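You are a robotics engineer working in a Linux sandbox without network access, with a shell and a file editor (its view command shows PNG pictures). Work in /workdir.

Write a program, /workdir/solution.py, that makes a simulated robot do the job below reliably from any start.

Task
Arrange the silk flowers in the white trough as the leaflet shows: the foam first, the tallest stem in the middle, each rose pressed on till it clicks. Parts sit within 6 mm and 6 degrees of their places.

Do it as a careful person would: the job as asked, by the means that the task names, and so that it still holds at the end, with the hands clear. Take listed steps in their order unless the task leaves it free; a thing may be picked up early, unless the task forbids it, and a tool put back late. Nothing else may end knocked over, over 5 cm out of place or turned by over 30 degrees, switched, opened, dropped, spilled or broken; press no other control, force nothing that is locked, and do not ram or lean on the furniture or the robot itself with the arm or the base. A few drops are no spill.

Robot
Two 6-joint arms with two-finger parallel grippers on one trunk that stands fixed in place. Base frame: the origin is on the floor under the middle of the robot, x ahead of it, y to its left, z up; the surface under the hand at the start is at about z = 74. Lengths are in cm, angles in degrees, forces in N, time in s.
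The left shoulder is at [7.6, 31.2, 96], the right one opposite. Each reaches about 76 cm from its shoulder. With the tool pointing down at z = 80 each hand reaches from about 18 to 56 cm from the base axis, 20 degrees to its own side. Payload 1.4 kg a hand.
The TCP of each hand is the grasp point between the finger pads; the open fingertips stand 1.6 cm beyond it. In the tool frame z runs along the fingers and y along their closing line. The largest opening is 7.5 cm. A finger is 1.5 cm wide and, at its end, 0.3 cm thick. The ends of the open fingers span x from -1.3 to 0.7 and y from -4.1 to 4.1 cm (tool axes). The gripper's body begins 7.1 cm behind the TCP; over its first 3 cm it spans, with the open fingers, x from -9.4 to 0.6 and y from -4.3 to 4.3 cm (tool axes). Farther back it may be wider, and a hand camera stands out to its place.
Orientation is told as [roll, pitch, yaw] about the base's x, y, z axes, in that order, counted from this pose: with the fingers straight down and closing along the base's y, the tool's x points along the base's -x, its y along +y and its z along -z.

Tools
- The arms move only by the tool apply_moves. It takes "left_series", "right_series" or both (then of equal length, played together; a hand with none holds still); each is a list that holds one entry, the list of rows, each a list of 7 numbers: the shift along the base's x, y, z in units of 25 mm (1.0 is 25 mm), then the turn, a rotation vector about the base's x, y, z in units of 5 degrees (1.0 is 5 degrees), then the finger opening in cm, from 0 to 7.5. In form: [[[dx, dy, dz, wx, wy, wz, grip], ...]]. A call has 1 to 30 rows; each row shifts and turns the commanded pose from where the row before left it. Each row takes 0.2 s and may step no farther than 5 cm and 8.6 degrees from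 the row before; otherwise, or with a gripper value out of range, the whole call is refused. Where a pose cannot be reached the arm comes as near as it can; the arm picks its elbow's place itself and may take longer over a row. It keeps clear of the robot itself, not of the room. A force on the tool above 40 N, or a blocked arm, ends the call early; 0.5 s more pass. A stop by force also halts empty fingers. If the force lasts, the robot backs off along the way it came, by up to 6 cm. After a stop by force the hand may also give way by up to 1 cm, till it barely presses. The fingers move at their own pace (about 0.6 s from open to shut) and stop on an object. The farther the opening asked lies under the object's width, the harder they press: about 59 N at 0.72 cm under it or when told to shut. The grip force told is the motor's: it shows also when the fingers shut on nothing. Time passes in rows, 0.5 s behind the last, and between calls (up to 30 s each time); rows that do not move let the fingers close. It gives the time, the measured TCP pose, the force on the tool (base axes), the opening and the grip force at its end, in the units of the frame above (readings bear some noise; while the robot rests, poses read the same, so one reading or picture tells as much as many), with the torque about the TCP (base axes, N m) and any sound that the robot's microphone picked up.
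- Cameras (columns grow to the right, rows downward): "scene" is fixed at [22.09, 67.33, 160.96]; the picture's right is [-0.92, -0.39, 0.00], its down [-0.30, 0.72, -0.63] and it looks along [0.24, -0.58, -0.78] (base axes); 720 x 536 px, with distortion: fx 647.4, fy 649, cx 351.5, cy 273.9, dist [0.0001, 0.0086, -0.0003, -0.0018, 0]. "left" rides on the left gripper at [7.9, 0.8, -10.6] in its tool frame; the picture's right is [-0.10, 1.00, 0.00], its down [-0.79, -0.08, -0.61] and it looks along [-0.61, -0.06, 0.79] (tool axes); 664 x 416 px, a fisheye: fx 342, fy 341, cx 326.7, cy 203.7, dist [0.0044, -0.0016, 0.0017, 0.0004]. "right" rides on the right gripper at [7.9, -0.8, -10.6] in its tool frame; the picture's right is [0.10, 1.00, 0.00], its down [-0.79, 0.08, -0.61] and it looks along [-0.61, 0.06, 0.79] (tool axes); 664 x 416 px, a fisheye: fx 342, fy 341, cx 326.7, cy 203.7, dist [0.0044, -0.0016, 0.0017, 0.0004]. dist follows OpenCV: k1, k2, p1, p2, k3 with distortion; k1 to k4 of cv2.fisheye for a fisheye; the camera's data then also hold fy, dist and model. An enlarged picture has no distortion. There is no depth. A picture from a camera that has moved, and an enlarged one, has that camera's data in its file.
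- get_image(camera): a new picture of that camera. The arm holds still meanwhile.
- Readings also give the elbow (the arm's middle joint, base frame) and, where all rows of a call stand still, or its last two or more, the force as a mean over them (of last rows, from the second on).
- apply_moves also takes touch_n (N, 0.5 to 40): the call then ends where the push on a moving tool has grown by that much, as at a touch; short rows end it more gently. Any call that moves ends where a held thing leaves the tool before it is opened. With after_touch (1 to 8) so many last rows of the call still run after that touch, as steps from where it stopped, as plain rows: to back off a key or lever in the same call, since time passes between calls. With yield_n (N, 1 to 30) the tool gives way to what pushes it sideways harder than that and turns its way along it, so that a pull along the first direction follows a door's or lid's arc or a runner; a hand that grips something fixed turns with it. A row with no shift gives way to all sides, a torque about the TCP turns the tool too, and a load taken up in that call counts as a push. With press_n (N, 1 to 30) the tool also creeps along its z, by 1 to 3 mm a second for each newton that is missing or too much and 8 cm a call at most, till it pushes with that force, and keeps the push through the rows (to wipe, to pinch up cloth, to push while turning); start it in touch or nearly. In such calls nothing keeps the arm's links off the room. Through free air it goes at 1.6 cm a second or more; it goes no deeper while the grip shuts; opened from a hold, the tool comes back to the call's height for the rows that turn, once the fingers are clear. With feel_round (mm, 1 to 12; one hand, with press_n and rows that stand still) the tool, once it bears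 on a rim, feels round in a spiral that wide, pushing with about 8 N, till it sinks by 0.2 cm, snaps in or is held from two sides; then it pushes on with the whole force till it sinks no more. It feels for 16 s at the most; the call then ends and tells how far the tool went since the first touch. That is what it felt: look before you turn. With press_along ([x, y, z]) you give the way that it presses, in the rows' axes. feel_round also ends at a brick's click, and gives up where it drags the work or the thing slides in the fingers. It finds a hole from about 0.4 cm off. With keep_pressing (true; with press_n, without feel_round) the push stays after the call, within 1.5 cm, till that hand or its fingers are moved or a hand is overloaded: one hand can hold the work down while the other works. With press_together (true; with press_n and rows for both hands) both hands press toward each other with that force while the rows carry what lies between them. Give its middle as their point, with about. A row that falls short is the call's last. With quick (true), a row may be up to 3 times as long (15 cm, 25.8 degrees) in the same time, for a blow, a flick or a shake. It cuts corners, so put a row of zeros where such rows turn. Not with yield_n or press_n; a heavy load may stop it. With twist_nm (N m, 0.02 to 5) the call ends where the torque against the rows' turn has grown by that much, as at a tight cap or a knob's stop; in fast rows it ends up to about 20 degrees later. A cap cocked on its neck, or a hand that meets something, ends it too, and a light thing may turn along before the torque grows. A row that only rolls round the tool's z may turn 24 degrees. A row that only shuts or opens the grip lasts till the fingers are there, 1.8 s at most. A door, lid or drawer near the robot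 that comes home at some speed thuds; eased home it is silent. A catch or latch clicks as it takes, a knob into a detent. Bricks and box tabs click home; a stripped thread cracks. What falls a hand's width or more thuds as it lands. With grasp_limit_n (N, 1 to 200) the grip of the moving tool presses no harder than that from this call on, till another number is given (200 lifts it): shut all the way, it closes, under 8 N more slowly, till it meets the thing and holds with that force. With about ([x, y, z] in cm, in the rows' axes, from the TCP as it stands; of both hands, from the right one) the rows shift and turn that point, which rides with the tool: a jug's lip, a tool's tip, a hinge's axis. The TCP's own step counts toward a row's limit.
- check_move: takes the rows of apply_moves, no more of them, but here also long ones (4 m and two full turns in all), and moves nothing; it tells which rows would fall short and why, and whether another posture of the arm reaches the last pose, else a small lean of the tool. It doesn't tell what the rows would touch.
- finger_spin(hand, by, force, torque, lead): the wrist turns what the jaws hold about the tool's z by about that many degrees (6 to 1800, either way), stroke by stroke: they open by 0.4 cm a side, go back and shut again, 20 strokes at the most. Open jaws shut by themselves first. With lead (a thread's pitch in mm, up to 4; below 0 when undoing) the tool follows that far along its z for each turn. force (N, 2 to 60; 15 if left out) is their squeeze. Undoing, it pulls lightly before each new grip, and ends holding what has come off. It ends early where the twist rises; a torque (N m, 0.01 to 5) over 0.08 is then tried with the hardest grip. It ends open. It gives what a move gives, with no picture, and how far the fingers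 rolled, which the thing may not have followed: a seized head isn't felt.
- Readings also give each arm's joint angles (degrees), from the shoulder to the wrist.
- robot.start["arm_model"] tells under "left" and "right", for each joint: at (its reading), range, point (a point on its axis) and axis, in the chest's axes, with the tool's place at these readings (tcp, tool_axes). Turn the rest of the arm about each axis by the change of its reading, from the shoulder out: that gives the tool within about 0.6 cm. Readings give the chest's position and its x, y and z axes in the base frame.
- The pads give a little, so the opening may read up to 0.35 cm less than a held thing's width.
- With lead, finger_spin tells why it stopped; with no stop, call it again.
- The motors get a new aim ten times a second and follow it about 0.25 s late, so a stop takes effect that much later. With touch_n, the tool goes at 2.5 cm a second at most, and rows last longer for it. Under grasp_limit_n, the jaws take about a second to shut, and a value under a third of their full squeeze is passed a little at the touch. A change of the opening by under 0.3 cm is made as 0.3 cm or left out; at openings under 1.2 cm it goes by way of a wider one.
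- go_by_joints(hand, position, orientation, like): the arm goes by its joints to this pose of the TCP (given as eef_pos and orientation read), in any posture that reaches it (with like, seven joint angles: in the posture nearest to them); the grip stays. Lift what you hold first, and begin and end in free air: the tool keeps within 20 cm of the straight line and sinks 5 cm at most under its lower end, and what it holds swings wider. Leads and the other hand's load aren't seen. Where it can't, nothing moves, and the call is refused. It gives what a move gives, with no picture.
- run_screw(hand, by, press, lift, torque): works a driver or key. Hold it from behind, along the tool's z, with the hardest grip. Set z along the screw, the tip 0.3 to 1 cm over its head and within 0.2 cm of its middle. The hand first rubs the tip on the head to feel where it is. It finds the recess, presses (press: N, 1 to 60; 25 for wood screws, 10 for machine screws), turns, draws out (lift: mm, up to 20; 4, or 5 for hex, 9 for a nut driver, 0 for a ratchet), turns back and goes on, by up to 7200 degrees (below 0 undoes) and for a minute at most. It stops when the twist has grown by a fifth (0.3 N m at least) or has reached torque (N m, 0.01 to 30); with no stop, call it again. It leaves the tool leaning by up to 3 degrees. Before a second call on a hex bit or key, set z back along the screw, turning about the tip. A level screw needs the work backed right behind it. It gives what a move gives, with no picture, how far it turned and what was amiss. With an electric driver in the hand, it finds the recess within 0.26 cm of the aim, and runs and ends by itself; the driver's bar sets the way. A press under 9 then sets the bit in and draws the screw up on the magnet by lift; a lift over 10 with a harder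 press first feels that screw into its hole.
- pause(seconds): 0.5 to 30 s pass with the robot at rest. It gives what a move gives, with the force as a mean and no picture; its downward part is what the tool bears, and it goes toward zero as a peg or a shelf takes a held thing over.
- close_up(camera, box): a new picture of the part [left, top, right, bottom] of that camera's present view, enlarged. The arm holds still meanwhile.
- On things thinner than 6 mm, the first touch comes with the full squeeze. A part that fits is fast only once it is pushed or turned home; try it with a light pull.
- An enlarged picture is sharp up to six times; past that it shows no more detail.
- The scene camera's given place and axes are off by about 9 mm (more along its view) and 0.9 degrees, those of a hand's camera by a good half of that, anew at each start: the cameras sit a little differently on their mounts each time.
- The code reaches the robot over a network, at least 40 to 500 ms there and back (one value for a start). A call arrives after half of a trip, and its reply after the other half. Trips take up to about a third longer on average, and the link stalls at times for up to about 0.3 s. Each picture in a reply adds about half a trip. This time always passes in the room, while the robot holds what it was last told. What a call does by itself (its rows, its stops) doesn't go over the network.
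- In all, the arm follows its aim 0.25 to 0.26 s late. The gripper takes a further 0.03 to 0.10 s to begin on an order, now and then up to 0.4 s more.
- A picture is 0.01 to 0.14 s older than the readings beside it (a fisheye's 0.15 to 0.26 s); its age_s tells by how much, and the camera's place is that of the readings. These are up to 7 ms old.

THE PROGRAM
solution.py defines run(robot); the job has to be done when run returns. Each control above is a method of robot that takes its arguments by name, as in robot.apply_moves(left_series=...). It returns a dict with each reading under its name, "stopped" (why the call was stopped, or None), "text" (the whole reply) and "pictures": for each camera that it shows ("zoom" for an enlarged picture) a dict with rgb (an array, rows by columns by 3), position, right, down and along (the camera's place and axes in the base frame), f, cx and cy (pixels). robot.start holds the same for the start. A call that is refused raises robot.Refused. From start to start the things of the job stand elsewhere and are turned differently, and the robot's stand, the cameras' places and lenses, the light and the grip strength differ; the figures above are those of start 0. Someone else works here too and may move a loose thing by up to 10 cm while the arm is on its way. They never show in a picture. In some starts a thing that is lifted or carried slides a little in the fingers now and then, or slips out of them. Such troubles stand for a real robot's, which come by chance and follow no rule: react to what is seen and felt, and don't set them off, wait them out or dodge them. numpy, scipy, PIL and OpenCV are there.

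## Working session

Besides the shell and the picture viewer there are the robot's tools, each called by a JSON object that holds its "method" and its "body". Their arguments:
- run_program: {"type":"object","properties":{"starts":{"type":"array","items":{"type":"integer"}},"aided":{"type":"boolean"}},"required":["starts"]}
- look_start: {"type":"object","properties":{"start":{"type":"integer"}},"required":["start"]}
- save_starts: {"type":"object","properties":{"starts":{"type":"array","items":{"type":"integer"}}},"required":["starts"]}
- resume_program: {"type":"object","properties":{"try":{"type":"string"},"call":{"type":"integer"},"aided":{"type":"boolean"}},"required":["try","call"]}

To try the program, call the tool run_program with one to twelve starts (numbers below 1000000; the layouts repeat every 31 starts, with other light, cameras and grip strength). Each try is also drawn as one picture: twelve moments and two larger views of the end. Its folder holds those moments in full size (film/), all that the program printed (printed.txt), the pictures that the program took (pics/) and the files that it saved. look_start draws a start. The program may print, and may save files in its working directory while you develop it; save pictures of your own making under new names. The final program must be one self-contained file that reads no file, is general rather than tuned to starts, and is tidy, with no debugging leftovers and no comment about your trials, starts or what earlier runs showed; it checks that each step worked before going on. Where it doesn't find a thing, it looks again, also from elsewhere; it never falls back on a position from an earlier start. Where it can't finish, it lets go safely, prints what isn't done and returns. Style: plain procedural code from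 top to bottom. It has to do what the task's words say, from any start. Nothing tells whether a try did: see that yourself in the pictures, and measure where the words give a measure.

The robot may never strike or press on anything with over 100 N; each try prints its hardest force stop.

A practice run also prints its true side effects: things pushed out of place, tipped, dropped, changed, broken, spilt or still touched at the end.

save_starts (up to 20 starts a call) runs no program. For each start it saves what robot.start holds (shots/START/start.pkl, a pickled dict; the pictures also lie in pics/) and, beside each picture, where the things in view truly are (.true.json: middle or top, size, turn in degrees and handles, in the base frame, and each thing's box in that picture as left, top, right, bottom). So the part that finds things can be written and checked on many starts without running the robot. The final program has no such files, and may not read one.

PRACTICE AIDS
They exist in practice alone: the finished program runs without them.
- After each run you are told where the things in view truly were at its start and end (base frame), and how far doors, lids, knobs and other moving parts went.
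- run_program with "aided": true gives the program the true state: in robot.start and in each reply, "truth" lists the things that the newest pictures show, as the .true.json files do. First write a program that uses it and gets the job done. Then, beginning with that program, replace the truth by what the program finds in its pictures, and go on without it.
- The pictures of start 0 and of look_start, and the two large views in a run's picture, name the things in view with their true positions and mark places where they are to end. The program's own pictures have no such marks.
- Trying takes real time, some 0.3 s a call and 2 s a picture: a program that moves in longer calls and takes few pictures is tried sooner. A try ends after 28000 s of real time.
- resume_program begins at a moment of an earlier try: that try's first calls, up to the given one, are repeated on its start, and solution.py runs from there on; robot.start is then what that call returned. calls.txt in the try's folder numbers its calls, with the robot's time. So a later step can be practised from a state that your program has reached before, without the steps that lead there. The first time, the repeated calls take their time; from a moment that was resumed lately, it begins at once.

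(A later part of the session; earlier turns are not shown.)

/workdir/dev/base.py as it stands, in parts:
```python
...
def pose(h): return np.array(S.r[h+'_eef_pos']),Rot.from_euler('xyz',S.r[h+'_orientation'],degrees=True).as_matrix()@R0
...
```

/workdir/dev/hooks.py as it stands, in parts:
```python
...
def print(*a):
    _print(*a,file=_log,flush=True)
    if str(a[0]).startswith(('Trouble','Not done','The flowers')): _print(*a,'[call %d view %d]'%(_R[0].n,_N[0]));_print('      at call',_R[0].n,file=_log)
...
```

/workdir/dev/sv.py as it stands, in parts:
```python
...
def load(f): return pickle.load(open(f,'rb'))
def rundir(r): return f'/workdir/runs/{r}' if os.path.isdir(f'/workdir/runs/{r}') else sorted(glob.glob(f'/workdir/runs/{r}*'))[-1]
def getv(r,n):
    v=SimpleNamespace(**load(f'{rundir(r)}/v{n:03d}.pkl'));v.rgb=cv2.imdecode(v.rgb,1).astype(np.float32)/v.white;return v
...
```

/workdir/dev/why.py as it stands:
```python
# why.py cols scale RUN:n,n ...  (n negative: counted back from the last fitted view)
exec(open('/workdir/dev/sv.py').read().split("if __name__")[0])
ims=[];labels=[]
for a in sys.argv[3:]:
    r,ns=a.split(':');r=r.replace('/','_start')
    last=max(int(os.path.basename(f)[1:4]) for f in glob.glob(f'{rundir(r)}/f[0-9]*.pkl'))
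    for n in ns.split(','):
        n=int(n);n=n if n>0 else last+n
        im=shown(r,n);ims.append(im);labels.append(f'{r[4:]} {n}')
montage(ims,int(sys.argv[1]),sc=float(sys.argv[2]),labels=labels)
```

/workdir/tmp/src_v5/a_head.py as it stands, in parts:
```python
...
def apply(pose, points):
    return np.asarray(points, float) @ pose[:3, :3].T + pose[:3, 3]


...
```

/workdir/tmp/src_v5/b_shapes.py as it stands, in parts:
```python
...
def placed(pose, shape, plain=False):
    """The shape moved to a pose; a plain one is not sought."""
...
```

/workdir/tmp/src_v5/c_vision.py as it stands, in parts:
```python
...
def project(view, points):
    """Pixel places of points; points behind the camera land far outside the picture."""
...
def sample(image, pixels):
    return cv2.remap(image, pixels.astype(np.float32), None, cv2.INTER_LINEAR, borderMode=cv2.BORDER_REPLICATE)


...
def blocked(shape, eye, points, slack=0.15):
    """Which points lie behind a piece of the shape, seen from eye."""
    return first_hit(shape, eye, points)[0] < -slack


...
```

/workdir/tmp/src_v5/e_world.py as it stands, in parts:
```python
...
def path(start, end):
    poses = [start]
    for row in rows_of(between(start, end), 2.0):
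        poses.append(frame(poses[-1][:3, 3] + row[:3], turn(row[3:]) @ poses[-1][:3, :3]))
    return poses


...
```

{"method": "run_program", "body": {"starts": [33,38,39,40,41,34,103,1000]}}

```text
start 33: the program ran to its end; ended at 1192 s after 984 calls; force stops 0; side effects: none; picture: runs/046_start33/film.png
truly, at the start (base frame, cm): white trough middle [49.2, 3.1, 76.9], turned -73.0 degrees; foam block middle [36.7, 4.1, 77.3], turned -90.0 degrees; short stem middle [51.1, 38.9, 80.7], turned -80.0 degrees; medium stem middle [55.2, 43.5, 82.5], turned -80.0 degrees; tall stem middle [58.3, 28.7, 84.3], turned -80.0 degrees; medium stem middle [56.9, 36.1, 82.5], turned -80.0 degrees; short stem middle [52.4, 31.5, 80.7], turned -80.0 degrees; leaf sprig middle [45.7, 41.9, 81.8], turned -80.0 degrees; leaf sprig middle [48.3, 27.2, 81.8], turned -80.0 degrees; blue silk rose middle [48.6, -33.0, 77.4], turned -115.0 degrees; white silk rose middle [53.9, -39.4, 77.4], turned -115.0 degrees; pink silk rose middle [51.6, -26.7, 77.4], turned -115.0 degrees; white silk rose middle [59.9, -26.8, 77.4], turned -115.0 degrees; blue silk rose middle [56.9, -33.1, 77.4], turned -115.0 degrees; flower head stand middle [53.3, -31.4, 75.1], turned -115.0 degrees; stem stand middle [52.3, 35.3, 76.1], turned -80.0 degrees
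truly, at the end (base frame, cm): white trough middle [49.2, 3.1, 76.9], turned -73.0 degrees; foam block middle [49.3, 3.0, 78.0], turned -73.0 degrees; short stem middle [46.7, 11.8, 83.1], turned -137.0 degrees; medium stem middle [48.0, 7.5, 84.9], turned -154.0 degrees; tall stem middle [49.4, 3.0, 86.7], turned -114.0 degrees; medium stem middle [50.6, -1.3, 84.9], turned -65.0 degrees; short stem middle [52.1, -5.7, 83.1], turned -46.0 degrees; leaf sprig middle [45.6, 15.6, 84.2], turned -171.0 degrees; leaf sprig middle [53.0, -9.7, 84.2], turned -118.0 degrees; blue silk rose middle [52.3, -5.7, 89.6], turned -84.0 degrees; white silk rose middle [48.0, 7.5, 93.2], turned -83.0 degrees; pink silk rose middle [49.4, 3.0, 96.8], turned -68.0 degrees; white silk rose middle [50.6, -1.3, 93.2], turned -93.0 degrees; blue silk rose middle [46.7, 11.8, 89.6], turned -86.0 degrees; flower head stand middle [53.0, -31.4, 75.1], turned -116.0 degrees; stem stand middle [52.2, 35.3, 76.1], turned -80.0 degrees
The flowers are arranged. [call 984 view 164]

start 38: the program ran to its end; ended at 1567 s after 1320 calls; force stops 0; side effects: none; picture: runs/046_start38/film.png
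truly, at the start (base frame, cm): white trough middle [49.7, 4.1, 76.9], turned -90.0 degrees; foam block middle [36.6, 3.1, 77.3], turned -90.0 degrees; short stem middle [48.1, 39.1, 80.7], turned -100.0 degrees; medium stem middle [53.5, 42.0, 82.5], turned -100.0 degrees; tall stem middle [51.4, 27.1, 84.3], turned -100.0 degrees; medium stem middle [52.6, 34.5, 82.5], turned -100.0 degrees; short stem middle [46.9, 31.7, 80.7], turned -100.0 degrees; leaf sprig middle [44.0, 43.8, 81.8], turned -100.0 degrees; leaf sprig middle [41.5, 29.0, 81.8], turned -100.0 degrees; blue silk rose middle [56.1, -32.0, 77.4], turned -70.0 degrees; white silk rose middle [64.3, -32.7, 77.4], turned -70.0 degrees; pink silk rose middle [53.7, -25.4, 77.4], turned -70.0 degrees; white silk rose middle [59.6, -19.5, 77.4], turned -70.0 degrees; blue silk rose middle [61.9, -26.1, 77.4], turned -70.0 degrees; stem stand middle [48.0, 35.3, 76.1], turned -100.0 degrees; flower head stand middle [58.2, -27.5, 75.1], turned -70.0 degrees
truly, at the end (base frame, cm): white trough middle [49.7, 4.1, 76.9], turned -90.0 degrees; foam block middle [49.7, 4.1, 78.0], turned -90.0 degrees; short stem middle [49.7, 13.3, 83.1], turned -153.0 degrees; medium stem middle [49.6, 8.8, 84.9], turned -134.0 degrees; tall stem middle [49.6, 4.2, 86.7], turned -135.0 degrees; medium stem middle [49.6, -0.5, 84.9], turned -81.0 degrees; short stem middle [49.8, -5.0, 83.1], turned -63.0 degrees; leaf sprig middle [49.8, 17.5, 84.2], turned -66.0 degrees; leaf sprig middle [49.7, -9.0, 84.1], turned -154.0 degrees; blue silk rose middle [49.7, 13.3, 89.6], turned -32.0 degrees; white silk rose middle [49.6, 8.8, 93.2], turned -24.0 degrees; pink silk rose middle [49.6, 4.2, 96.8], turned -38.0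 degrees; white silk rose middle [49.6, -0.5, 93.2], turned -63.0 degrees; blue silk rose middle [50.0, -4.8, 89.6], turned -79.0 degrees; stem stand middle [48.0, 35.3, 76.1], turned -100.0 degrees; flower head stand middle [57.9, -27.6, 75.1], turned -70.0 degrees
Trouble: the blue rose does not click. [call 498 view 77]
Trouble: the blue rose does not click. [call 557 view 85]
Trouble: the white rose does not click. [call 905 view 150]
The flowers are arranged. [call 1320 view 226]

start 39: the program ran to its end; ended at 1359 s after 1136 calls; force stops 0; side effects: none; picture: runs/046_start39/film.png
truly, at the start (base frame, cm): white trough middle [49.7, 4.1, 76.9], turned -90.0 degrees; foam block middle [36.9, 1.7, 77.3], turned -94.0 degrees; short stem middle [49.5, 39.8, 80.7], turned -64.0 degrees; medium stem middle [52.1, 45.3, 82.5], turned -64.0 degrees; tall stem middle [59.2, 32.0, 84.3], turned -64.0 degrees; medium stem middle [55.8, 38.8, 82.5], turned -64.0 degrees; short stem middle [52.8, 33.1, 80.7], turned -64.0 degrees; leaf sprig middle [43.4, 41.2, 81.8], turned -64.0 degrees; leaf sprig middle [50.0, 27.7, 81.8], turned -64.0 degrees; blue silk rose middle [48.7, -30.8, 77.4], turned -121.0 degrees; white silk rose middle [53.3, -37.7, 77.4], turned -121.0 degrees; pink silk rose middle [52.3, -24.8, 77.4], turned -121.0 degrees; white silk rose middle [60.6, -25.7, 77.4], turned -121.0 degrees; blue silk rose middle [56.9, -31.7, 77.4], turned -121.0 degrees; stem stand middle [51.6, 36.7, 76.1], turned -64.0 degrees; flower head stand middle [53.5, -29.6, 75.1], turned -121.0 degrees
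truly, at the end (base frame, cm): white trough middle [49.7, 4.1, 76.9], turned -90.0 degrees; foam block middle [49.7, 4.0, 78.0], turned -90.0 degrees; short stem middle [49.8, 13.2, 83.1], turned -99.0 degrees; medium stem middle [49.8, 8.7, 84.9], turned -80.0 degrees; tall stem middle [49.7, 4.0, 86.7], turned -101.0 degrees; medium stem middle [49.7, -0.5, 84.9], turned -63.0 degrees; short stem middle [49.8, -5.1, 83.1], turned -45.0 degrees; leaf sprig middle [49.6, 17.2, 84.2], turned -168.0 degrees; leaf sprig middle [49.6, -9.3, 84.2], turned -128.0 degrees; blue silk rose middle [49.8, -5.1, 89.6], turned -88.0 degrees; white silk rose middle [49.8, 8.7, 93.2], turned -65.0 degrees; pink silk rose middle [49.7, 4.0, 96.8], turned -77.0 degrees; white silk rose middle [49.7, -0.5, 93.2], turned -79.0 degrees; blue silk rose middle [50.0, 13.2, 89.6], turned -83.0 degrees; flower head stand middle [53.4, -29.6, 75.1], turned -121.0 degrees; stem stand middle [51.5, 36.7, 76.1], turned -63.0 degrees
The flowers are arranged. [call 1136 view 190]

start 40: the program ran to its end; ended at 1454 s after 1157 calls; force stops 0; side effects: none; picture: runs/046_start40/film.png
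truly, at the start (base frame, cm): white trough middle [49.7, 4.1, 76.9], turned -90.0 degrees; foam block middle [36.8, 2.0, 77.3], turned -93.0 degrees; short stem middle [51.1, 39.8, 80.7], turned -92.0 degrees; medium stem middle [56.0, 43.3, 82.5], turned -92.0 degrees; tall stem middle [56.0, 28.3, 84.3], turned -92.0 degrees; medium stem middle [56.2, 35.8, 82.5], turned -92.0 degrees; short stem middle [50.8, 32.3, 80.7], turned -92.0 degrees; leaf sprig middle [46.4, 43.8, 81.8], turned -92.0 degrees; leaf sprig middle [45.8, 28.8, 81.8], turned -92.0 degrees; blue silk rose middle [50.0, -35.3, 77.4], turned -64.0 degrees; white silk rose middle [58.3, -35.1, 77.4], turned -64.0 degrees; pink silk rose middle [46.9, -29.0, 77.4], turned -64.0 degrees; white silk rose middle [52.2, -22.6, 77.4], turned -64.0 degrees; blue silk rose middle [55.2, -28.9, 77.4], turned -64.0 degrees; stem stand middle [51.5, 36.0, 76.1], turned -92.0 degrees; flower head stand middle [51.6, -30.6, 75.1], turned -64.0 degrees
truly, at the end (base frame, cm): white trough middle [49.7, 4.1, 76.9], turned -90.0 degrees; foam block middle [49.7, 4.0, 78.0], turned -90.0 degrees; short stem middle [49.7, 13.2, 83.1], turned -153.0 degrees; medium stem middle [49.7, 8.7, 84.9], turned -135.0 degrees; tall stem middle [49.6, 4.0, 86.7], turned -117.0 degrees; medium stem middle [49.7, -0.6, 84.9], turned -72.0 degrees; short stem middle [49.7, -5.2, 83.1], turned -44.0 degrees; leaf sprig middle [49.8, 17.4, 84.2], turned -56.0 degrees; leaf sprig middle [49.8, -9.1, 84.2], turned -146.0 degrees; blue silk rose middle [49.7, 13.2, 89.6], turned -61.0 degrees; white silk rose middle [49.7, -0.6, 93.2], turned -37.0 degrees; pink silk rose middle [49.6, 4.0, 96.8], turned -28.0 degrees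; white silk rose middle [49.7, 8.7, 93.2], turned -31.0 degrees; blue silk rose middle [49.7, -5.2, 89.6], turned -25.0 degrees; flower head stand middle [51.4, -30.6, 75.1], turned -64.0 degrees; stem stand middle [51.4, 36.0, 76.1], turned -92.0 degrees
The flowers are arranged. [call 1157 view 198]

start 41: the program ran to its end; ended at 152 s after 104 calls; force stops 0; side effects: none; picture: runs/046_start41/film.png
truly, at the start (base frame, cm): white trough middle [49.7, 4.1, 76.9], turned -90.0 degrees; foam block middle [36.7, 4.1, 77.3], turned -90.0 degrees; short stem middle [51.0, 40.5, 80.7], turned -94.0 degrees; medium stem middle [56.0, 43.9, 82.5], turned -94.0 degrees; tall stem middle [55.4, 28.8, 84.3], turned -94.0 degrees; medium stem middle [55.9, 36.3, 82.5], turned -94.0 degrees; short stem middle [50.5, 33.0, 80.7], turned -94.0 degrees; leaf sprig middle [46.4, 44.7, 81.8], turned -94.0 degrees; leaf sprig middle [45.4, 29.7, 81.8], turned -94.0 degrees; blue silk rose middle [45.4, -29.3, 77.4], turned -118.0 degrees; white silk rose middle [50.4, -35.9, 77.4], turned -118.0 degrees; pink silk rose middle [48.6, -23.1, 77.4], turned -118.0 degrees; white silk rose middle [56.9, -23.6, 77.4], turned -118.0 degrees; blue silk rose middle [53.6, -29.7, 77.4], turned -118.0 degrees; stem stand middle [51.2, 36.7, 76.1], turned -94.0 degrees; flower head stand middle [50.1, -27.9, 75.1], turned -118.0 degrees
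truly, at the end (base frame, cm): white trough middle [49.7, 4.1, 76.9], turned -90.0 degrees; foam block middle [36.7, 4.1, 77.3], turned -90.0 degrees; short stem middle [51.0, 40.5, 80.7], turned -94.0 degrees; medium stem middle [56.0, 43.9, 82.5], turned -94.0 degrees; tall stem middle [55.4, 28.8, 84.3], turned -94.0 degrees; medium stem middle [55.9, 36.3, 82.5], turned -94.0 degrees; short stem middle [50.5, 33.0, 80.7], turned -94.0 degrees; leaf sprig middle [46.4, 44.7, 81.8], turned -94.0 degrees; leaf sprig middle [45.4, 29.7, 81.8], turned -94.0 degrees; blue silk rose middle [45.4, -29.3, 77.4], turned -118.0 degrees; white silk rose middle [50.4, -35.9, 77.4], turned -118.0 degrees; pink silk rose middle [48.6, -23.1, 77.4], turned -118.0 degrees; white silk rose middle [56.9, -23.6, 77.4], turned -118.0 degrees; blue silk rose middle [53.6, -29.7, 77.4], turned -118.0 degrees; flower head stand middle [50.1, -27.9, 75.1], turned -118.0 degrees; stem stand middle [51.2, 36.7, 76.1], turned -94.0 degrees
Trouble: the rose stand is not to be seen. [call 22 view 8]
Trouble: the rose stand is not to be seen. [call 48 view 16]
Trouble: the rose stand is not to be seen. [call 74 view 24]
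Trouble: the rose stand is not to be seen. [call 100 view 32]
Not done: first look, foam, tall stem, medium stem, medium stem, short stem, short stem, blue rose, blue rose, white rose, white rose, pink rose, check of the roses, leaf sprig, leaf sprig, check of the roses. [call 104 view 32]

start 34: the program ran to its end; ended at 1357 s after 1120 calls; force stops 0; side effects: none; picture: runs/046_start34/film.png
truly, at the start (base frame, cm): white trough middle [49.7, 4.1, 76.9], turned -90.0 degrees; foam block middle [36.7, 4.1, 77.3], turned -90.0 degrees; short stem middle [43.3, 39.5, 80.7], turned -70.0 degrees; medium stem middle [46.4, 44.6, 82.5], turned -70.0 degrees; tall stem middle [52.1, 30.7, 84.3], turned -70.0 degrees; medium stem middle [49.5, 37.8, 82.5], turned -70.0 degrees; short stem middle [45.9, 32.4, 80.7], turned -70.0 degrees; leaf sprig middle [37.3, 41.4, 81.8], turned -70.0 degrees; leaf sprig middle [42.5, 27.4, 81.8], turned -70.0 degrees; blue silk rose middle [40.9, -30.3, 77.4], turned -116.0 degrees; white silk rose middle [46.1, -36.7, 77.4], turned -116.0 degrees; pink silk rose middle [43.9, -24.0, 77.4], turned -116.0 degrees; white silk rose middle [52.2, -24.1, 77.4], turned -116.0 degrees; blue silk rose middle [49.1, -30.4, 77.4], turned -116.0 degrees; stem stand middle [45.0, 36.1, 76.1], turned -70.0 degrees; flower head stand middle [45.5, -28.7, 75.1], turned -116.0 degrees
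truly, at the end (base frame, cm): white trough middle [49.7, 4.1, 76.9], turned -90.0 degrees; foam block middle [49.7, 4.0, 78.0], turned -90.0 degrees; short stem middle [49.6, 13.3, 83.1], turned 145.0 degrees; medium stem middle [49.6, 8.6, 84.9], turned -117.0 degrees; tall stem middle [49.6, 4.0, 86.7], turned -100.0 degrees; medium stem middle [49.7, -0.5, 84.9], turned -76.0 degrees; short stem middle [49.7, -5.3, 83.1], turned -44.0 degrees; leaf sprig middle [49.9, 17.3, 84.2], turned -36.0 degrees; leaf sprig middle [49.8, -9.0, 84.2], turned -122.0 degrees; blue silk rose middle [49.4, 13.5, 89.6], turned -56.0 degrees; white silk rose middle [49.6, 8.6, 93.2], turned -86.0 degrees; pink silk rose middle [49.6, 4.0, 96.8], turned -74.0 degrees; white silk rose middle [49.7, -0.5, 93.2], turned -69.0 degrees; blue silk rose middle [49.6, -5.4, 89.6], turned -37.0 degrees; flower head stand middle [45.4, -28.6, 75.1], turned -116.0 degrees; stem stand middle [45.0, 36.1, 76.1], turned -70.0 degrees
The flowers are arranged. [call 1120 view 190]

start 103: the program ran to its end; ended at 1311 s after 1095 calls; force stops 0; side effects: none; picture: runs/046_start103/film.png
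truly, at the start (base frame, cm): white trough middle [49.7, 4.1, 76.9], turned -90.0 degrees; foam block middle [36.7, 4.1, 77.3], turned -90.0 degrees; short stem middle [51.0, 40.5, 80.7], turned -94.0 degrees; medium stem middle [56.0, 43.9, 82.5], turned -94.0 degrees; tall stem middle [55.4, 28.8, 84.3], turned -94.0 degrees; medium stem middle [55.9, 36.3, 82.5], turned -94.0 degrees; short stem middle [50.5, 33.0, 80.7], turned -94.0 degrees; leaf sprig middle [46.4, 44.7, 81.8], turned -94.0 degrees; leaf sprig middle [45.4, 29.7, 81.8], turned -94.0 degrees; blue silk rose middle [45.4, -29.3, 77.4], turned -118.0 degrees; white silk rose middle [50.4, -35.9, 77.4], turned -118.0 degrees; pink silk rose middle [48.6, -23.1, 77.4], turned -118.0 degrees; white silk rose middle [56.9, -23.6, 77.4], turned -118.0 degrees; blue silk rose middle [53.6, -29.7, 77.4], turned -118.0 degrees; flower head stand middle [50.1, -27.9, 75.1], turned -118.0 degrees; stem stand middle [51.2, 36.7, 76.1], turned -94.0 degrees
truly, at the end (base frame, cm): white trough middle [49.7, 4.1, 76.9], turned -90.0 degrees; foam block middle [49.7, 4.1, 78.0], turned -90.0 degrees; short stem middle [49.7, 13.3, 83.1], turned -142.0 degrees; medium stem middle [49.7, 8.7, 84.9], turned -136.0 degrees; tall stem middle [49.6, 4.1, 86.7], turned -117.0 degrees; medium stem middle [49.7, -0.6, 84.9], turned -80.0 degrees; short stem middle [49.8, -5.1, 83.1], turned -39.0 degrees; leaf sprig middle [49.8, 17.1, 84.2], turned -59.0 degrees; leaf sprig middle [49.9, -9.1, 84.2], turned -149.0 degrees; blue silk rose middle [49.8, -5.1, 89.6], turned -58.0 degrees; white silk rose middle [49.7, 8.7, 93.2], turned -103.0 degrees; pink silk rose middle [49.7, 4.1, 96.8], turned -90.0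 degrees; white silk rose middle [49.7, -0.6, 93.2], turned -104.0 degrees; blue silk rose middle [49.7, 13.3, 89.6], turned -32.0 degrees; flower head stand middle [49.8, -27.8, 75.1], turned -118.0 degrees; stem stand middle [51.1, 36.6, 76.1], turned -94.0 degrees
The flowers are arranged. [call 1095 view 180]

start 1000: the program ran to its end; ended at 1411 s after 1034 calls; force stops 0; side effects: none; picture: runs/046_start1000/film.png
truly, at the start (base frame, cm): white trough middle [49.7, 4.1, 76.9], turned -90.0 degrees; foam block middle [36.9, 1.7, 77.3], turned -94.0 degrees; short stem middle [49.5, 39.8, 80.7], turned -64.0 degrees; medium stem middle [52.1, 45.3, 82.5], turned -64.0 degrees; tall stem middle [59.2, 32.0, 84.3], turned -64.0 degrees; medium stem middle [55.8, 38.8, 82.5], turned -64.0 degrees; short stem middle [52.8, 33.1, 80.7], turned -64.0 degrees; leaf sprig middle [43.4, 41.2, 81.8], turned -64.0 degrees; leaf sprig middle [50.0, 27.7, 81.8], turned -64.0 degrees; blue silk rose middle [48.7, -30.8, 77.4], turned -121.0 degrees; white silk rose middle [53.3, -37.7, 77.4], turned -121.0 degrees; pink silk rose middle [52.3, -24.8, 77.4], turned -121.0 degrees; white silk rose middle [60.6, -25.7, 77.4], turned -121.0 degrees; blue silk rose middle [56.9, -31.7, 77.4], turned -121.0 degrees; flower head stand middle [53.5, -29.6, 75.1], turned -121.0 degrees; stem stand middle [51.6, 36.7, 76.1], turned -64.0 degrees
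truly, at the end (base frame, cm): white trough middle [49.7, 4.1, 76.9], turned -90.0 degrees; foam block middle [49.7, 4.2, 78.0], turned -90.0 degrees; short stem middle [49.7, 13.4, 83.1], turned -98.0 degrees; medium stem middle [49.7, 8.8, 84.9], turned -83.0 degrees; tall stem middle [49.7, 4.2, 86.7], turned -100.0 degrees; medium stem middle [49.7, -0.4, 84.9], turned -75.0 degrees; short stem middle [49.8, -4.9, 83.1], turned -36.0 degrees; leaf sprig middle [49.7, 17.4, 84.1], turned -25.0 degrees; leaf sprig middle [49.8, -9.2, 84.2], turned -118.0 degrees; blue silk rose middle [49.9, -4.8, 89.6], turned -84.0 degrees; white silk rose middle [49.7, 8.8, 93.2], turned -58.0 degrees; pink silk rose middle [49.7, 4.2, 96.8], turned -77.0 degrees; white silk rose middle [49.7, -0.4, 93.2], turned -80.0 degrees; blue silk rose middle [49.7, 13.4, 89.6], turned -82.0 degrees; stem stand middle [51.5, 36.7, 76.1], turned -64.0 degrees; flower head stand middle [53.2, -29.6, 75.1], turned -121.0 degrees
The flowers are arranged. [call 1034 view 177]
```

```bash
cd /workdir; head -30 runs/046_start41/log.txt | cut -c1-150; python3 dev/why.py 2 1 046/41:2,4,5,6; grep -h 'pressed' runs/046_start38/log.txt | cut -c1-210
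```

```text
== checkpoint 0 call 0 t 0.0
== step survey ['left', 'right', 'stem stand', 'rose stand']
   fit [1] 4 dark q 0.90 [ 36.49  29.78 104.11] moved [-0.32 -0.29  0.29] [-0.   0.   0.3] 0.1s
   fit [1] 4 dark q 0.90 [ 36.48  29.78 104.11] moved [-0.91 -0.35  1.09] [-0.   0.   0.3] 0.2s
   fit [1] 4 dark q 0.90 [ 36.49  29.78 104.11] moved [ 0.27 -0.23 -0.5 ] [-0.   0.   0.3] 0.2s
   fit [1] 4 dark q 0.52 [ 35.15  29.45 104.51] moved [-1.21 -0.38  0.49] [-0.  0.  0.] 0.2s
   fit [1] 4 dark q 0.38 [ 37.56  29.7  104.12] moved [ 0.38 -0.52 -0.41] [-0.   0.  -0.3] 0.1s
   look left [ 9. 50. 37.] cost 0.0 0
   fit [2] 27 wood q 0.87 [50.22 36.44 73.01] moved [ 0.56  0.22 -0.99] [-2.9 -0.3 -3.5] 0.1s
   anchor left stem stand [ 1.39 -0.47 -3.49] none
   fit [3] 4 dark q 1.00 [ 35.06 -30.06 103.81] moved [ 0.65 -0.26 -0.79] [-0.  -0.  -0.6] 0.0s
   fit [3] 4 dark q 1.00 [ 35.06 -30.06 103.81] moved [ 0.05 -0.2   0.01] [-0.  -0.  -0.6] 0.0s
   fit [3] 4 dark q 0.35 [ 36.45 -29.98 103.79] moved [ 0.63  0.12 -0.42] [ 0.  -0.   0.1] 0.1s
   fit [3] 4 dark q 1.00 [ 35.06 -30.06 103.81] moved [-0.54 -0.14  0.8 ] [-0.  -0.  -0.6] 0.0s
   fit [3] 4 dark q 0.35 [ 38.27 -29.87 103.81] moved [0.38 0.62 0.28] [ 0.  -0.  -0.1] 0.1s
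   look right [ 1. 50. 37.] cost 0.0 0
   fit [4] 21 wood q 0.08 [ 49.55 -28.91  74.07] moved [-0.09 -0.45  0.07] [ 0.1  0.1 -0. ] 0.2s
   fit [4] 21 wood q 0.58 [ 51.41 -28.4   74.41] moved [ 0.04 -0.67  1.13] [ 2.4 -3.3 -1.2] 0.4s
   look right [ 1. 60. 42.] cost 0.0 0
   fit [5] 21 wood q 0.08 [ 50.13 -29.47  74.55] moved [0.47 0.13 0.55] [ 0.6  0.4 -0.9] 0.2s
   fit [5] 21 wood q 0.43 [ 51.57 -28.49  73.99] moved [-0.15 -0.01  0.53] [3.2 0.1 2.3] 0.4s
   look right [26. 55. 40.] cost 0.0 0
   fit [6] 21 wood q 0.13 [ 50.42 -29.14  74.26] moved [0.14 0.42 0.26] [ 0.3 -0.1 -0.4] 0.1s
   fit [6] 21 wood q 0.00 [ 36.   -44.11  74.65] moved [0. 0. 0.] [0. 0. 0.] 0.4s
   look right [-24.  55.  40.] cost 0.0 0
   fit [7] 21 wood q 0.10 [ 50.11 -28.5   73.71] moved [-0.5   0.11 -0.29] [-0.3  0.7 -0.2] 0.2s
   fit [7] 21 wood q 0.00 [ 34.59 -15.93  72.11] moved [0. 0. 0.] [0. 0. 0.] 0.4s
   look right [ 1. 50. 36.] cost 0.0 0
   fit [8] 21 wood q 0.08 [ 49.79 -29.1   74.43] moved [ 0.1  -0.21  0.43] [ 0.6 -0.2  0.1] 0.1s
   fit [8] 21 wood q 0.58 [ 51.36 -28.37  74.45] moved [ 0.04 -0.27  0.84] [ 4.2 -2.2 -2.9] 0.5s
pressed False 27 [-0.31 -0.21 -0.5  -0.57  0.61 -0.04] [ 0.54  0.54 -0.29  2.29 -2.24  0.27] 612.6 [51.39 -4.86 89.86] [7.3, -44.2, 44.4] F [-3.07, -1.49, 30.66] w 3.78 50.8 off [ 0.46 -0.45 -0.93] ask [ 3.6  2
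pressed False 24 [-0.44 -0.2  -0.5  -0.46  1.04  0.03] [ 1.22  0.26 -0.37  1.07 -3.27 -0.43] 686.9 [52.23 -5.53 89.85] [6.5, -43.4, 8.9] F [-2.47, -2.13, 22.73] w 3.76 49.9 off [ 0.79 -0.88 -0.93] ask [ 3.6  2.
pressed True 15 [-0.32 -0.17 -0.5  -0.44  0.89  0.04] [ 0.11 -0.06 -1.07 -0.41  0.13 -0.02] 738.0 [51.04 -5.59 88.89] [6.3, -39.9, 9.9] F [-2.41, -1.02, 15.06] w 3.74 47.9 off [ 0.42 -0.34 -0.9 ] ask [ 5.6  2. 
pressed True 10 [-0.15 -0.18 -0.5  -0.55  0.53 -0.04] [ 0.2   0.06 -0.77  0.37 -0.48 -0.07] 871.6 [50.59 13.62 89.44] [7.7, -47.0, 44.5] F [1.94, 1.68, 6.97] w 3.7 48.9 off [ 1.37  0.32 -1.27] ask [ 5.8  2.  -7
pressed True 11 [-0.25 -0.16 -0.5  -0.49  0.77 -0.05] [ 0.2   0.04 -0.82  0.04 -0.5  -0.27] 974.5 [50.65 -0.26 93.11] [8.5, -42.0, 12.8] F [-1.98, -2.33, 11.02] w 3.67 50.2 off [ 1.14  0.33 -0.88] ask [ 5.   2.
pressed False 20 [-0.25 -0.22 -0.5  -0.66  0.69  0.03] [ 0.67  0.5   0.06  1.88 -2.21 -0.27] 1090.7 [50.99  9.39 93.75] [8.0, -49.7, 41.5] F [-2.63, -2.63, 13.98] w 3.72 49.8 off [ 0.49 -0.1  -1.16] ask [ 4.7  
pressed True 7 [-0.18 -0.15 -0.5  -0.47  0.67 -0.07] [ 0.03  0.01 -0.87 -0.12  0.02 -0.07] 1127.0 [50.27  8.95 92.82] [5.3, -44.7, 44.5] F [-0.24, -0.45, 3.48] w 3.72 49.4 off [ 0.65 -0.21 -1.15] ask [ 4.5  1.6
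pressed True 8 [-0.21 -0.12 -0.5  -0.49  0.74 -0.07] [ 0.08 -0.01 -0.51 -0.03 -0.37 -0.31] 1225.8 [49.68  4.12 96.89] [8.1, -43.7, 30.6] F [-0.16, -0.65, 7.1] w 3.63 50.4 off [ 0.87  0.22 -1.02] ask [ 4.3  1.9 
```

View /workdir/tmp/a.png

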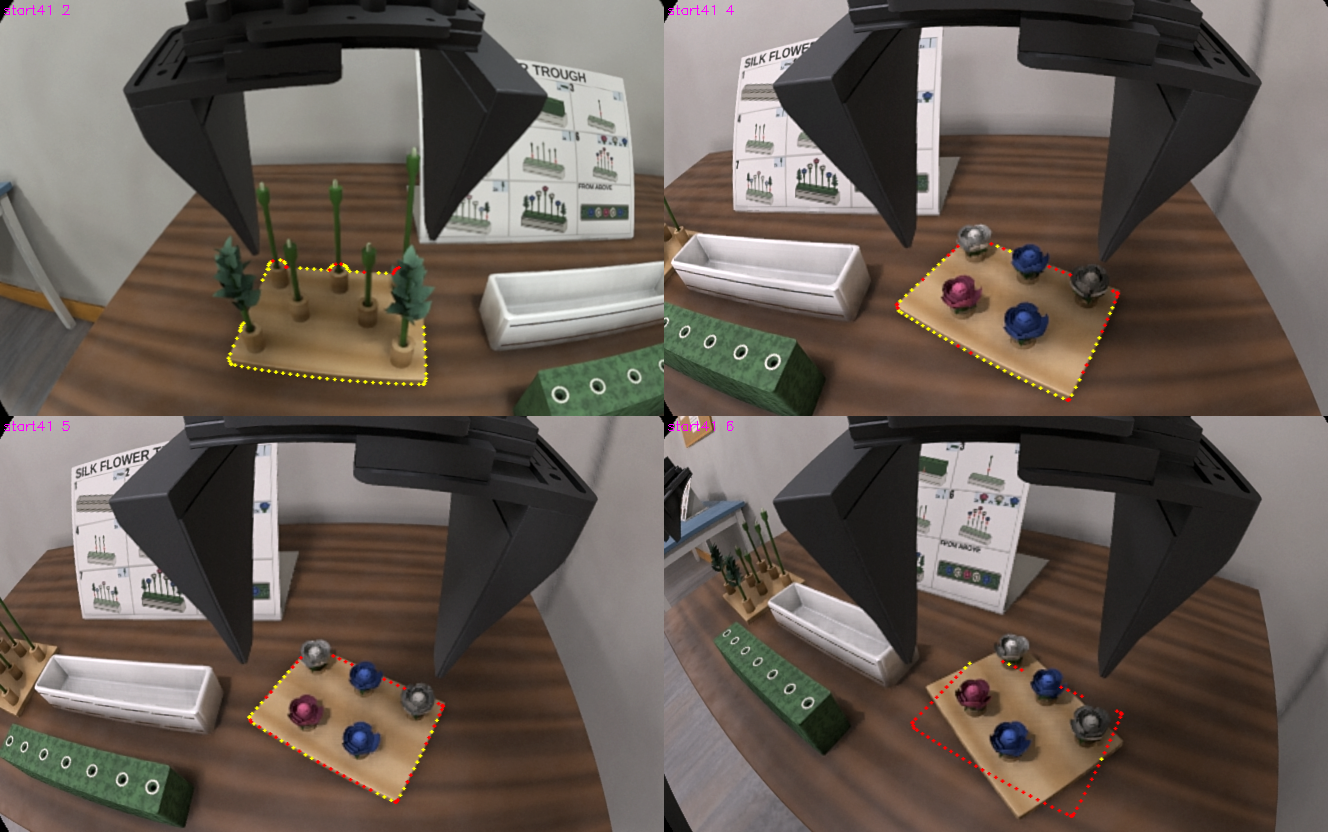

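```bash
cd /workdir; cat > tmp/wb.py <<'E'
exec(open('/workdir/dev/sv.py').read().split("if __name__")[0])
seen=set();rows=[]
def ch(rgb):
    l=np.log(rgb+4);return np.array([l[...,0]-l[...,1],l[...,1]-l[...,2],l[...,1]])
for d in sorted(glob.glob('/workdir/runs/0[34]*'))[::-1]:
    r=os.path.basename(d);s=r.split('start')[1]
    if s in seen or not os.path.exists(d+'/v002.pkl') or not os.path.exists(d+'/f001_0.pkl'): continue
    seen.add(s)
    for hand in ('left','right'):
        best=None
        for fn in sorted(glob.glob(d+'/f00[2-9]_*.pkl')):
            f=load(fn)
            if f['shape'][0].colour=='wood':
                v=getv(r,f['ns'][0])
                if v.hand==hand and (best is None or (best[0]['q']<0.55 and f['q']>best[0]['q'])): best=(f,v)
        if not best: continue
        f,v=best;v.pose=f['poses'][0]
        g=np.array([(x,y,1.2) for x in np.arange(-9,9.1,1) for y in np.arange(-6.5,6.6,1)])
        P=apply(f['pose'],g);ok=~blocked([p for p in placed(f['pose'],f['shape'])[1:]]+f['hands'][0],v.pose[:3,3],P)
        st=np.median(ch(sample(v.rgb,project(v,P[ok])[None])[0]),1)
        g=np.array([(x,y,0) for x in (-13,-12,12,13) for y in np.arange(-8,8.1,1)]+[(x,y,0) for y in (-11,-10) for x in np.arange(-10,10.1,1)])
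        tb=np.median(ch(sample(v.rgb,project(v,apply(f['pose'],g))[None])[0]),1)
        c=ch(v.rgb).reshape(3,-1);m=(np.abs(c[0])<0.15)&(np.abs(c[1])<0.25)&(v.rgb*v.white).reshape(-1,3).max(1).__lt__(250)
        br=m&(c[2]>np.percentile(c[2][m],85));wh=np.median(c[:,br],1)
        al=np.median(c[:,m&(c[2]>4.2)],1)
        rows.append(np.r_[st,tb,wh,al]);print(s,hand[0],'w',v.white[[0,2]],'stand',st,'table',tb,'bright',wh,'grey',al[:2],'q %.2f'%f['q']) if s in('41','17','38','0','12') else 0
R=np.array(rows);np.save('/workdir/tmp/wb.npy',R);print(len(R))
for name,ref in (('none',0*R[:,:2]),('bright',R[:,6:8]),('grey',R[:,9:11]),('table',R[:,3:5])):
    for nm,x in (('stand',R[:,:2]-ref),('table',R[:,3:5]-ref)):
        d=x[:,1]-x[:,0];print(name,nm,x.mean(0),x.std(0).round(3),'y-r',d.mean().round(3),d.std().round(3),d.min().round(3),d.max().round(3))
print(R[:,6:8].mean(0),R[:,6:8].std(0),R[:,9:11].mean(0),R[:,9:11].std(0))
E
python3 tmp/wb.py
```

```text
41 l w [1.03 0.97] stand [0.21 0.36 4.46] table [0.26 0.26 4.13] bright [-0.    0.02  5.19] grey [0.01 0.04] q 0.87
41 r w [0.93 0.93] stand [0.22 0.3  4.77] table [0.28 0.21 4.22] bright [ 0.04 -0.01  5.24] grey [0.05 0.01] q 0.58
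38 l w [0.97 0.97] stand [0.23 0.38 4.47] table [0.28 0.28 4.06] bright [0.03 0.04 5.11] grey [0.03 0.06] q 0.90
38 r w [1.08 0.88] stand [0.19 0.32 4.61] table [0.27 0.26 3.83] bright [-0.   -0.01  5.16] grey [0.01 0.02] q 0.88
0 l w [1.05 0.89] stand [0.22 0.32 4.52] table [0.27 0.25 4.2 ] bright [-0.   -0.02  5.34] grey [ 0.01 -0.01] q 0.85
0 r w [1.02 0.94] stand [0.19 0.33 4.77] table [0.26 0.25 4.13] bright [0.   0.02 5.33] grey [0.02 0.04] q 0.93
17 l w [1.14 0.86] stand [0.2  0.36 4.33] table [0.27 0.29 3.98] bright [-0.02  0.    5.06] grey [-0.01  0.03] q 0.91
17 r w [1.09 0.89] stand [0.2  0.34 4.61] table [0.28 0.28 4.13] bright [0.01 0.01 5.21] grey [0.02 0.04] q 0.94
12 l w [1.08 0.92] stand [0.2  0.34 4.49] table [0.26 0.28 4.12] bright [-0.02  0.01  5.27] grey [-0.01  0.01] q 0.93
12 r w [1.08 0.9 ] stand [0.21 0.33 4.62] table [0.29 0.27 4.26] bright [0.01 0.01 5.34] grey [0.02 0.03] q 0.87
56
none stand [0.2  0.34] [0.02 0.02] y-r 0.147 0.021 0.079 0.185
none table [0.26 0.26] [0.01 0.02] y-r 0.003 0.021 -0.071 0.041
bright stand [0.2  0.32] [0.01 0.02] y-r 0.126 0.007 0.114 0.144
bright table [0.26 0.24] [0.01 0.02] y-r -0.017 0.012 -0.05 0.004
grey stand [0.19 0.31] [0.01 0.02] y-r 0.121 0.007 0.106 0.14
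grey table [0.25 0.23] [0.01 0.02] y-r -0.022 0.011 -0.05 0.008
table stand [-0.06  0.08] [0.01 0.01] y-r 0.143 0.008 0.129 0.166
table table [0. 0.] [0. 0.] y-r 0.0 0.0 0.0 0.0
[-0.    0.02] [0.02 0.02] [0.01 0.04] [0.02 0.02]
```

```bash
cd /workdir; cat > tmp/wb2.py <<'E'
exec(open('/workdir/dev/sv.py').read().split("if __name__")[0])
for r in ('046_start38','046_start33','045_start4','040_start20'):
    out={'left':[],'right':[]}
    for fn in sorted(glob.glob(rundir(r)+'/v*.pkl')):
        d=load(fn)
        if d['model']!='fisheye': continue
        v=getv(r,d['n']);l=np.log(v.rgb.reshape(-1,3)+4);c=l-l[:,1:2]
        m=(np.abs(c).max(1)<0.2)&((v.rgb*v.white).reshape(-1,3).max(1)<250)
        br=m&(l[:,1]>np.percentile(l[m,1],80))
        out[v.hand].append(np.median(c[br],0)[[0,2]])
    for h,a in out.items():
        a=np.array(a);print(r,h,len(a),a[0].round(3),np.median(a,0).round(3),(a.std(0)*100).round(1),(a.sum(1).std()*100).round(1),(np.ptp(a.sum(1))*100).round(1))
E
python3 tmp/wb2.py; awk '/checkpoint 7/,/checkpoint 8/' runs/046_start38/log.txt | grep 'rose off\|lower\|pressed\|eased\|Trouble\|shut\|az ' | cut -c1-170
```

```text
046_start38 left 28 [ 0.03 -0.04] [ 0.03 -0.05] [0.1 0.2] 0.2 0.8
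046_start38 right 13 [0. 0.] [0. 0.] [0.1 0.2] 0.1 0.4
046_start33 left 19 [-0.01 -0.02] [-0.01 -0.02] [0.1 0.3] 0.2 1.1
046_start33 right 13 [-0.   -0.05] [ 0.   -0.05] [0.1 0.1] 0.1 0.2
045_start4 left 19 [ 0.01 -0.01] [ 0.01 -0.02] [0.2 0.2] 0.1 0.2
045_start4 right 13 [ 0.01 -0.03] [ 0.01 -0.03] [0.1 0.1] 0.1 0.3
040_start20 left 20 [ 0.01 -0.04] [ 0.01 -0.04] [0.  0.2] 0.2 0.9
040_start20 right 14 [ 0.   -0.04] [ 0.   -0.04] [0.2 0.3] 0.1 0.5
shut 541.7 [ 62.48 -27.22  78.04] [6.6, -41.9, 13.4] F [-1.15, -0.21, 0.51] w 3.82 50.8 off [ 0.12 -0.82 -0.46] ask [ 4.2  1.7 -2.8]  
az 49.929192996232175
rose off [-0.44 -0.43  4.21] lean [ 1.3 -0.9] yaw 50.0 gap [ 0.19  0.29 -0.19] [ 0.1  -0.03  0.02]
rose off [-0.02 -0.07  1.33] lean [0.9 1.3] yaw 50.1 gap [ 0.01  0.02 -0.06] [-0.01  0.02  0.04]
lower -0.01 0.40 569.1 [50.83 -5.41 90.06] [7.2, -41.1, 44.2] F [1.2, 0.0, 1.2] w 3.82 51.1 off [ 0.43 -0.47 -1.03] ask [ 3.5  2.  -4.5]  
rose off [ 0.05 -0.04  0.55] lean [0.6 0.9] yaw 50.2 gap [-0.03 -0.03 -0.12] [0.06 0.03 0.11]
pressed False 27 [-0.31 -0.21 -0.5  -0.57  0.61 -0.04] [ 0.54  0.54 -0.29  2.29 -2.24  0.27] 612.6 [51.39 -4.86 89.86] [7.3, -44.2, 44.4] F [-3.07, -1.49, 30.66] w 3.78 5
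eased 1 [ 0.45  0.47 -0.09  0.87 -1.11  0.07] 614.1 [51.3  -4.93 90.06] [7.0, -42.4, 44.4] F [-3.32, -1.65, 0.65] w 3.78 49.8 off [ 0.46 -0.45 -0.93] ask [ 3.6  2.1 -4.7]
Trouble: the blue rose does not click.
az 15.028302426271878
rose off [ 0.06 -0.37  4.01] lean [-0.2 -0.5] yaw 15.0 gap [-0.24 -0.1   0.06] [-0.02  0.08  0.05]
rose off [ 0.01 -0.11  1.11] lean [0.4 1.2] yaw 15.0 gap [-0.02 -0.01 -0.01] [-0.06  0.1   0.03]
lower 0.10 0.35 647.1 [50.87 -5.84 90.13] [5.8, -40.0, 9.8] F [-1.4, -0.7, 0.0] w 3.78 50.3 off [ 0.66 -0.93 -1.02] ask [ 4.  2. -5.]  
rose off [ 0.07 -0.02  0.47] lean [0.6 1.7] yaw 14.9 gap [-0.05 -0.02  0.05] [ 0.   -0.01 -0.02]
pressed False 24 [-0.44 -0.2  -0.5  -0.46  1.04  0.03] [ 1.22  0.26 -0.37  1.07 -3.27 -0.43] 686.9 [52.23 -5.53 89.85] [6.5, -43.4, 8.9] F [-2.47, -2.13, 22.73] w 3.76 49
eased 1 [ 0.5   0.23 -0.28  0.28 -1.17 -0.03] 688.4 [51.51 -5.56 89.94] [5.9, -41.2, 9.7] F [-2.61, -1.83, 0.47] w 3.76 48.5 off [ 0.79 -0.88 -0.93] ask [ 3.6  2.3 -4.7] 
Trouble: the blue rose does not click.
az 15.13650219912627
rose off [-0.29  0.57  4.3 ] lean [ 0.1 -0.3] yaw 15.4 gap [ 0.1   0.03 -0.15] [ 0.07 -0.01  0.08]
rose off [-0.15 -0.1   1.39] lean [-0.2  1.5] yaw 15.4 gap [-0.   -0.   -0.05] [ 0.04 -0.01  0.03]
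lower -0.07 0.06 710.9 [50.88 -5.51 89.93] [6.8, -40.1, 9.6] F [-1.5, -0.7, 0.5] w 3.76 47.9 off [ 0.38 -0.32 -0.93] ask [ 5.4  1.9 -6.2]  
rose off [ 0.01 -0.01  0.31] lean [0.2 1.3] yaw 15.4 gap [ 0.05  0.02 -0.04] [ 0.13 -0.11 -0.03]
pressed True 15 [-0.32 -0.17 -0.5  -0.44  0.89  0.04] [ 0.11 -0.06 -1.07 -0.41  0.13 -0.02] 738.0 [51.04 -5.59 88.89] [6.3, -39.9, 9.9] F [-2.41, -1.02, 15.06] w 3.74 47.
eased 6 [ 0.07  0.03 -0.36 -0.03  0.2  -0.1 ] 747.5 [51.  -5.5 89.6] [6.8, -39.9, 9.5] F [0.67, 0.73, 3.17] w 3.74 47.6 off [ 0.42 -0.34 -0.9 ] ask [ 5.6  2.  -6.4]  
```

```bash
cd /workdir; python3 dev/why.py 4 0.5 046/38:76,77,84,85,92,93,149,150; grep -h 'pressed' runs/04[056]*/log.txt | python3 -c "
import sys,re,numpy as np
R=[]
for l in sys.stdin:
    m=re.findall(r'\[([^\]]*)\]',l);d=np.array(m[1].split(),float);F=eval(m[4]);R.append((l.split()[1]=='True',int(l.split()[2]),*d[:3],F[2]))
R=np.array(R);print(len(R),R[:,0].sum());print(np.percentile(R[R[:,0]==1][:,1:],[0,10,50,90,100],axis=0).round(2))"
```

```text
97 94.0
[[ 6.000e+00 -1.000e-01 -1.600e-01 -2.030e+00  3.130e+00]
 [ 8.000e+00 -1.000e-02 -3.000e-02 -1.460e+00  6.620e+00]
 [ 1.100e+01  7.000e-02  6.000e-02 -8.900e-01  9.440e+00]
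 [ 1.600e+01  1.600e-01  1.200e-01 -5.700e-01  1.281e+01]
 [ 1.900e+01  2.800e-01  2.100e-01 -4.200e-01  1.635e+01]]
```

View /workdir/tmp/a.png

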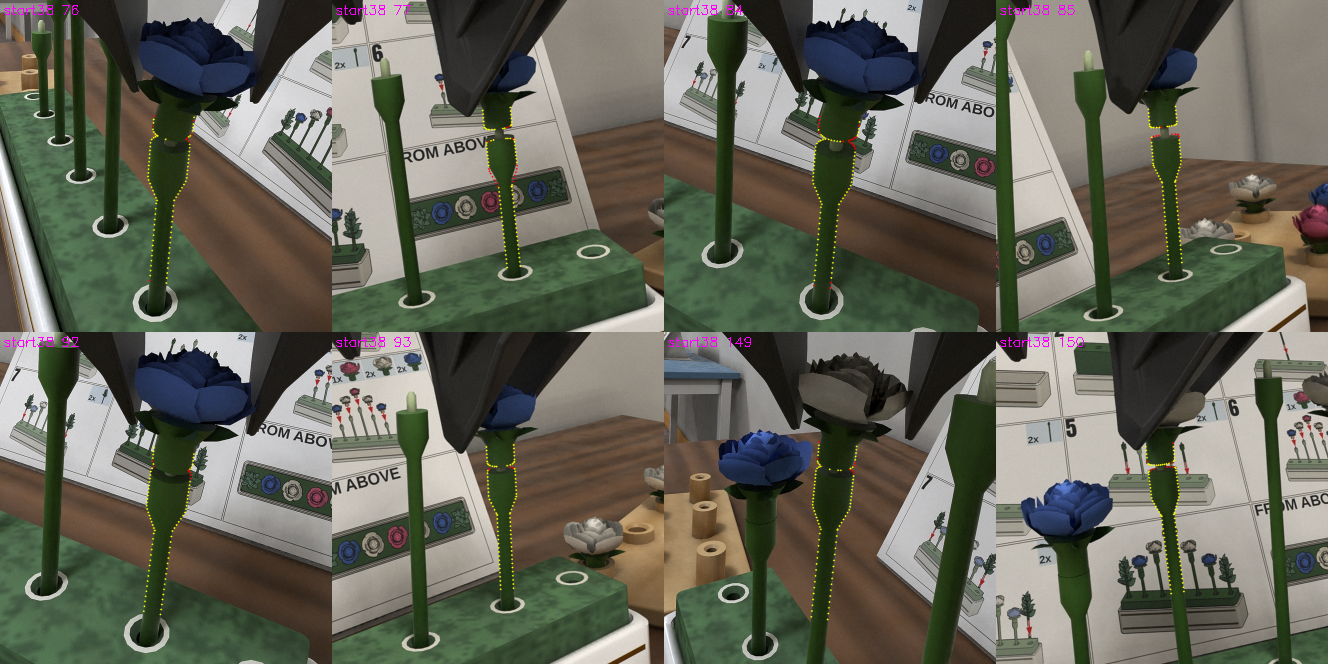

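```bash
cd /workdir; sed -n '464,499p' runs/046_start38/calls.txt | tr '\n' ';'; cat > solution.py <<'E'
import numpy as np
def run(robot):
    r=robot.pause(seconds=0.5)
    print(r['text'])
    robot.close_up(camera='right',box=[230,20,480,270])
    robot.get_image(camera='left')
E
```

```text
464 568.1 s apply_moves;465 569.1 s apply_moves;466 569.2 s close_up;467 569.8 s close_up;468 570.5 s check_move;469 573.9 s apply_moves;470 575.3 s apply_moves;471 576.7 s apply_moves;472 578.1 s apply_moves;473 579.5 s apply_moves;474 580.8 s apply_moves;475 582.2 s apply_moves;476 583.6 s apply_moves;477 585.0 s apply_moves;478 586.4 s apply_moves;479 587.7 s apply_moves;480 589.1 s apply_moves;481 590.5 s apply_moves;482 591.9 s apply_moves;483 593.2 s apply_moves;484 594.6 s apply_moves;485 596.0 s apply_moves;486 597.4 s apply_moves;487 598.8 s apply_moves;488 600.1 s apply_moves;489 601.5 s apply_moves;490 602.9 s apply_moves;491 604.3 s apply_moves;492 605.6 s apply_moves;493 607.0 s apply_moves;494 608.4 s apply_moves;495 609.8 s apply_moves;496 611.2 s apply_moves;497 612.6 s apply_moves;498 614.1 s apply_moves;499 616.1 s apply_moves;
```

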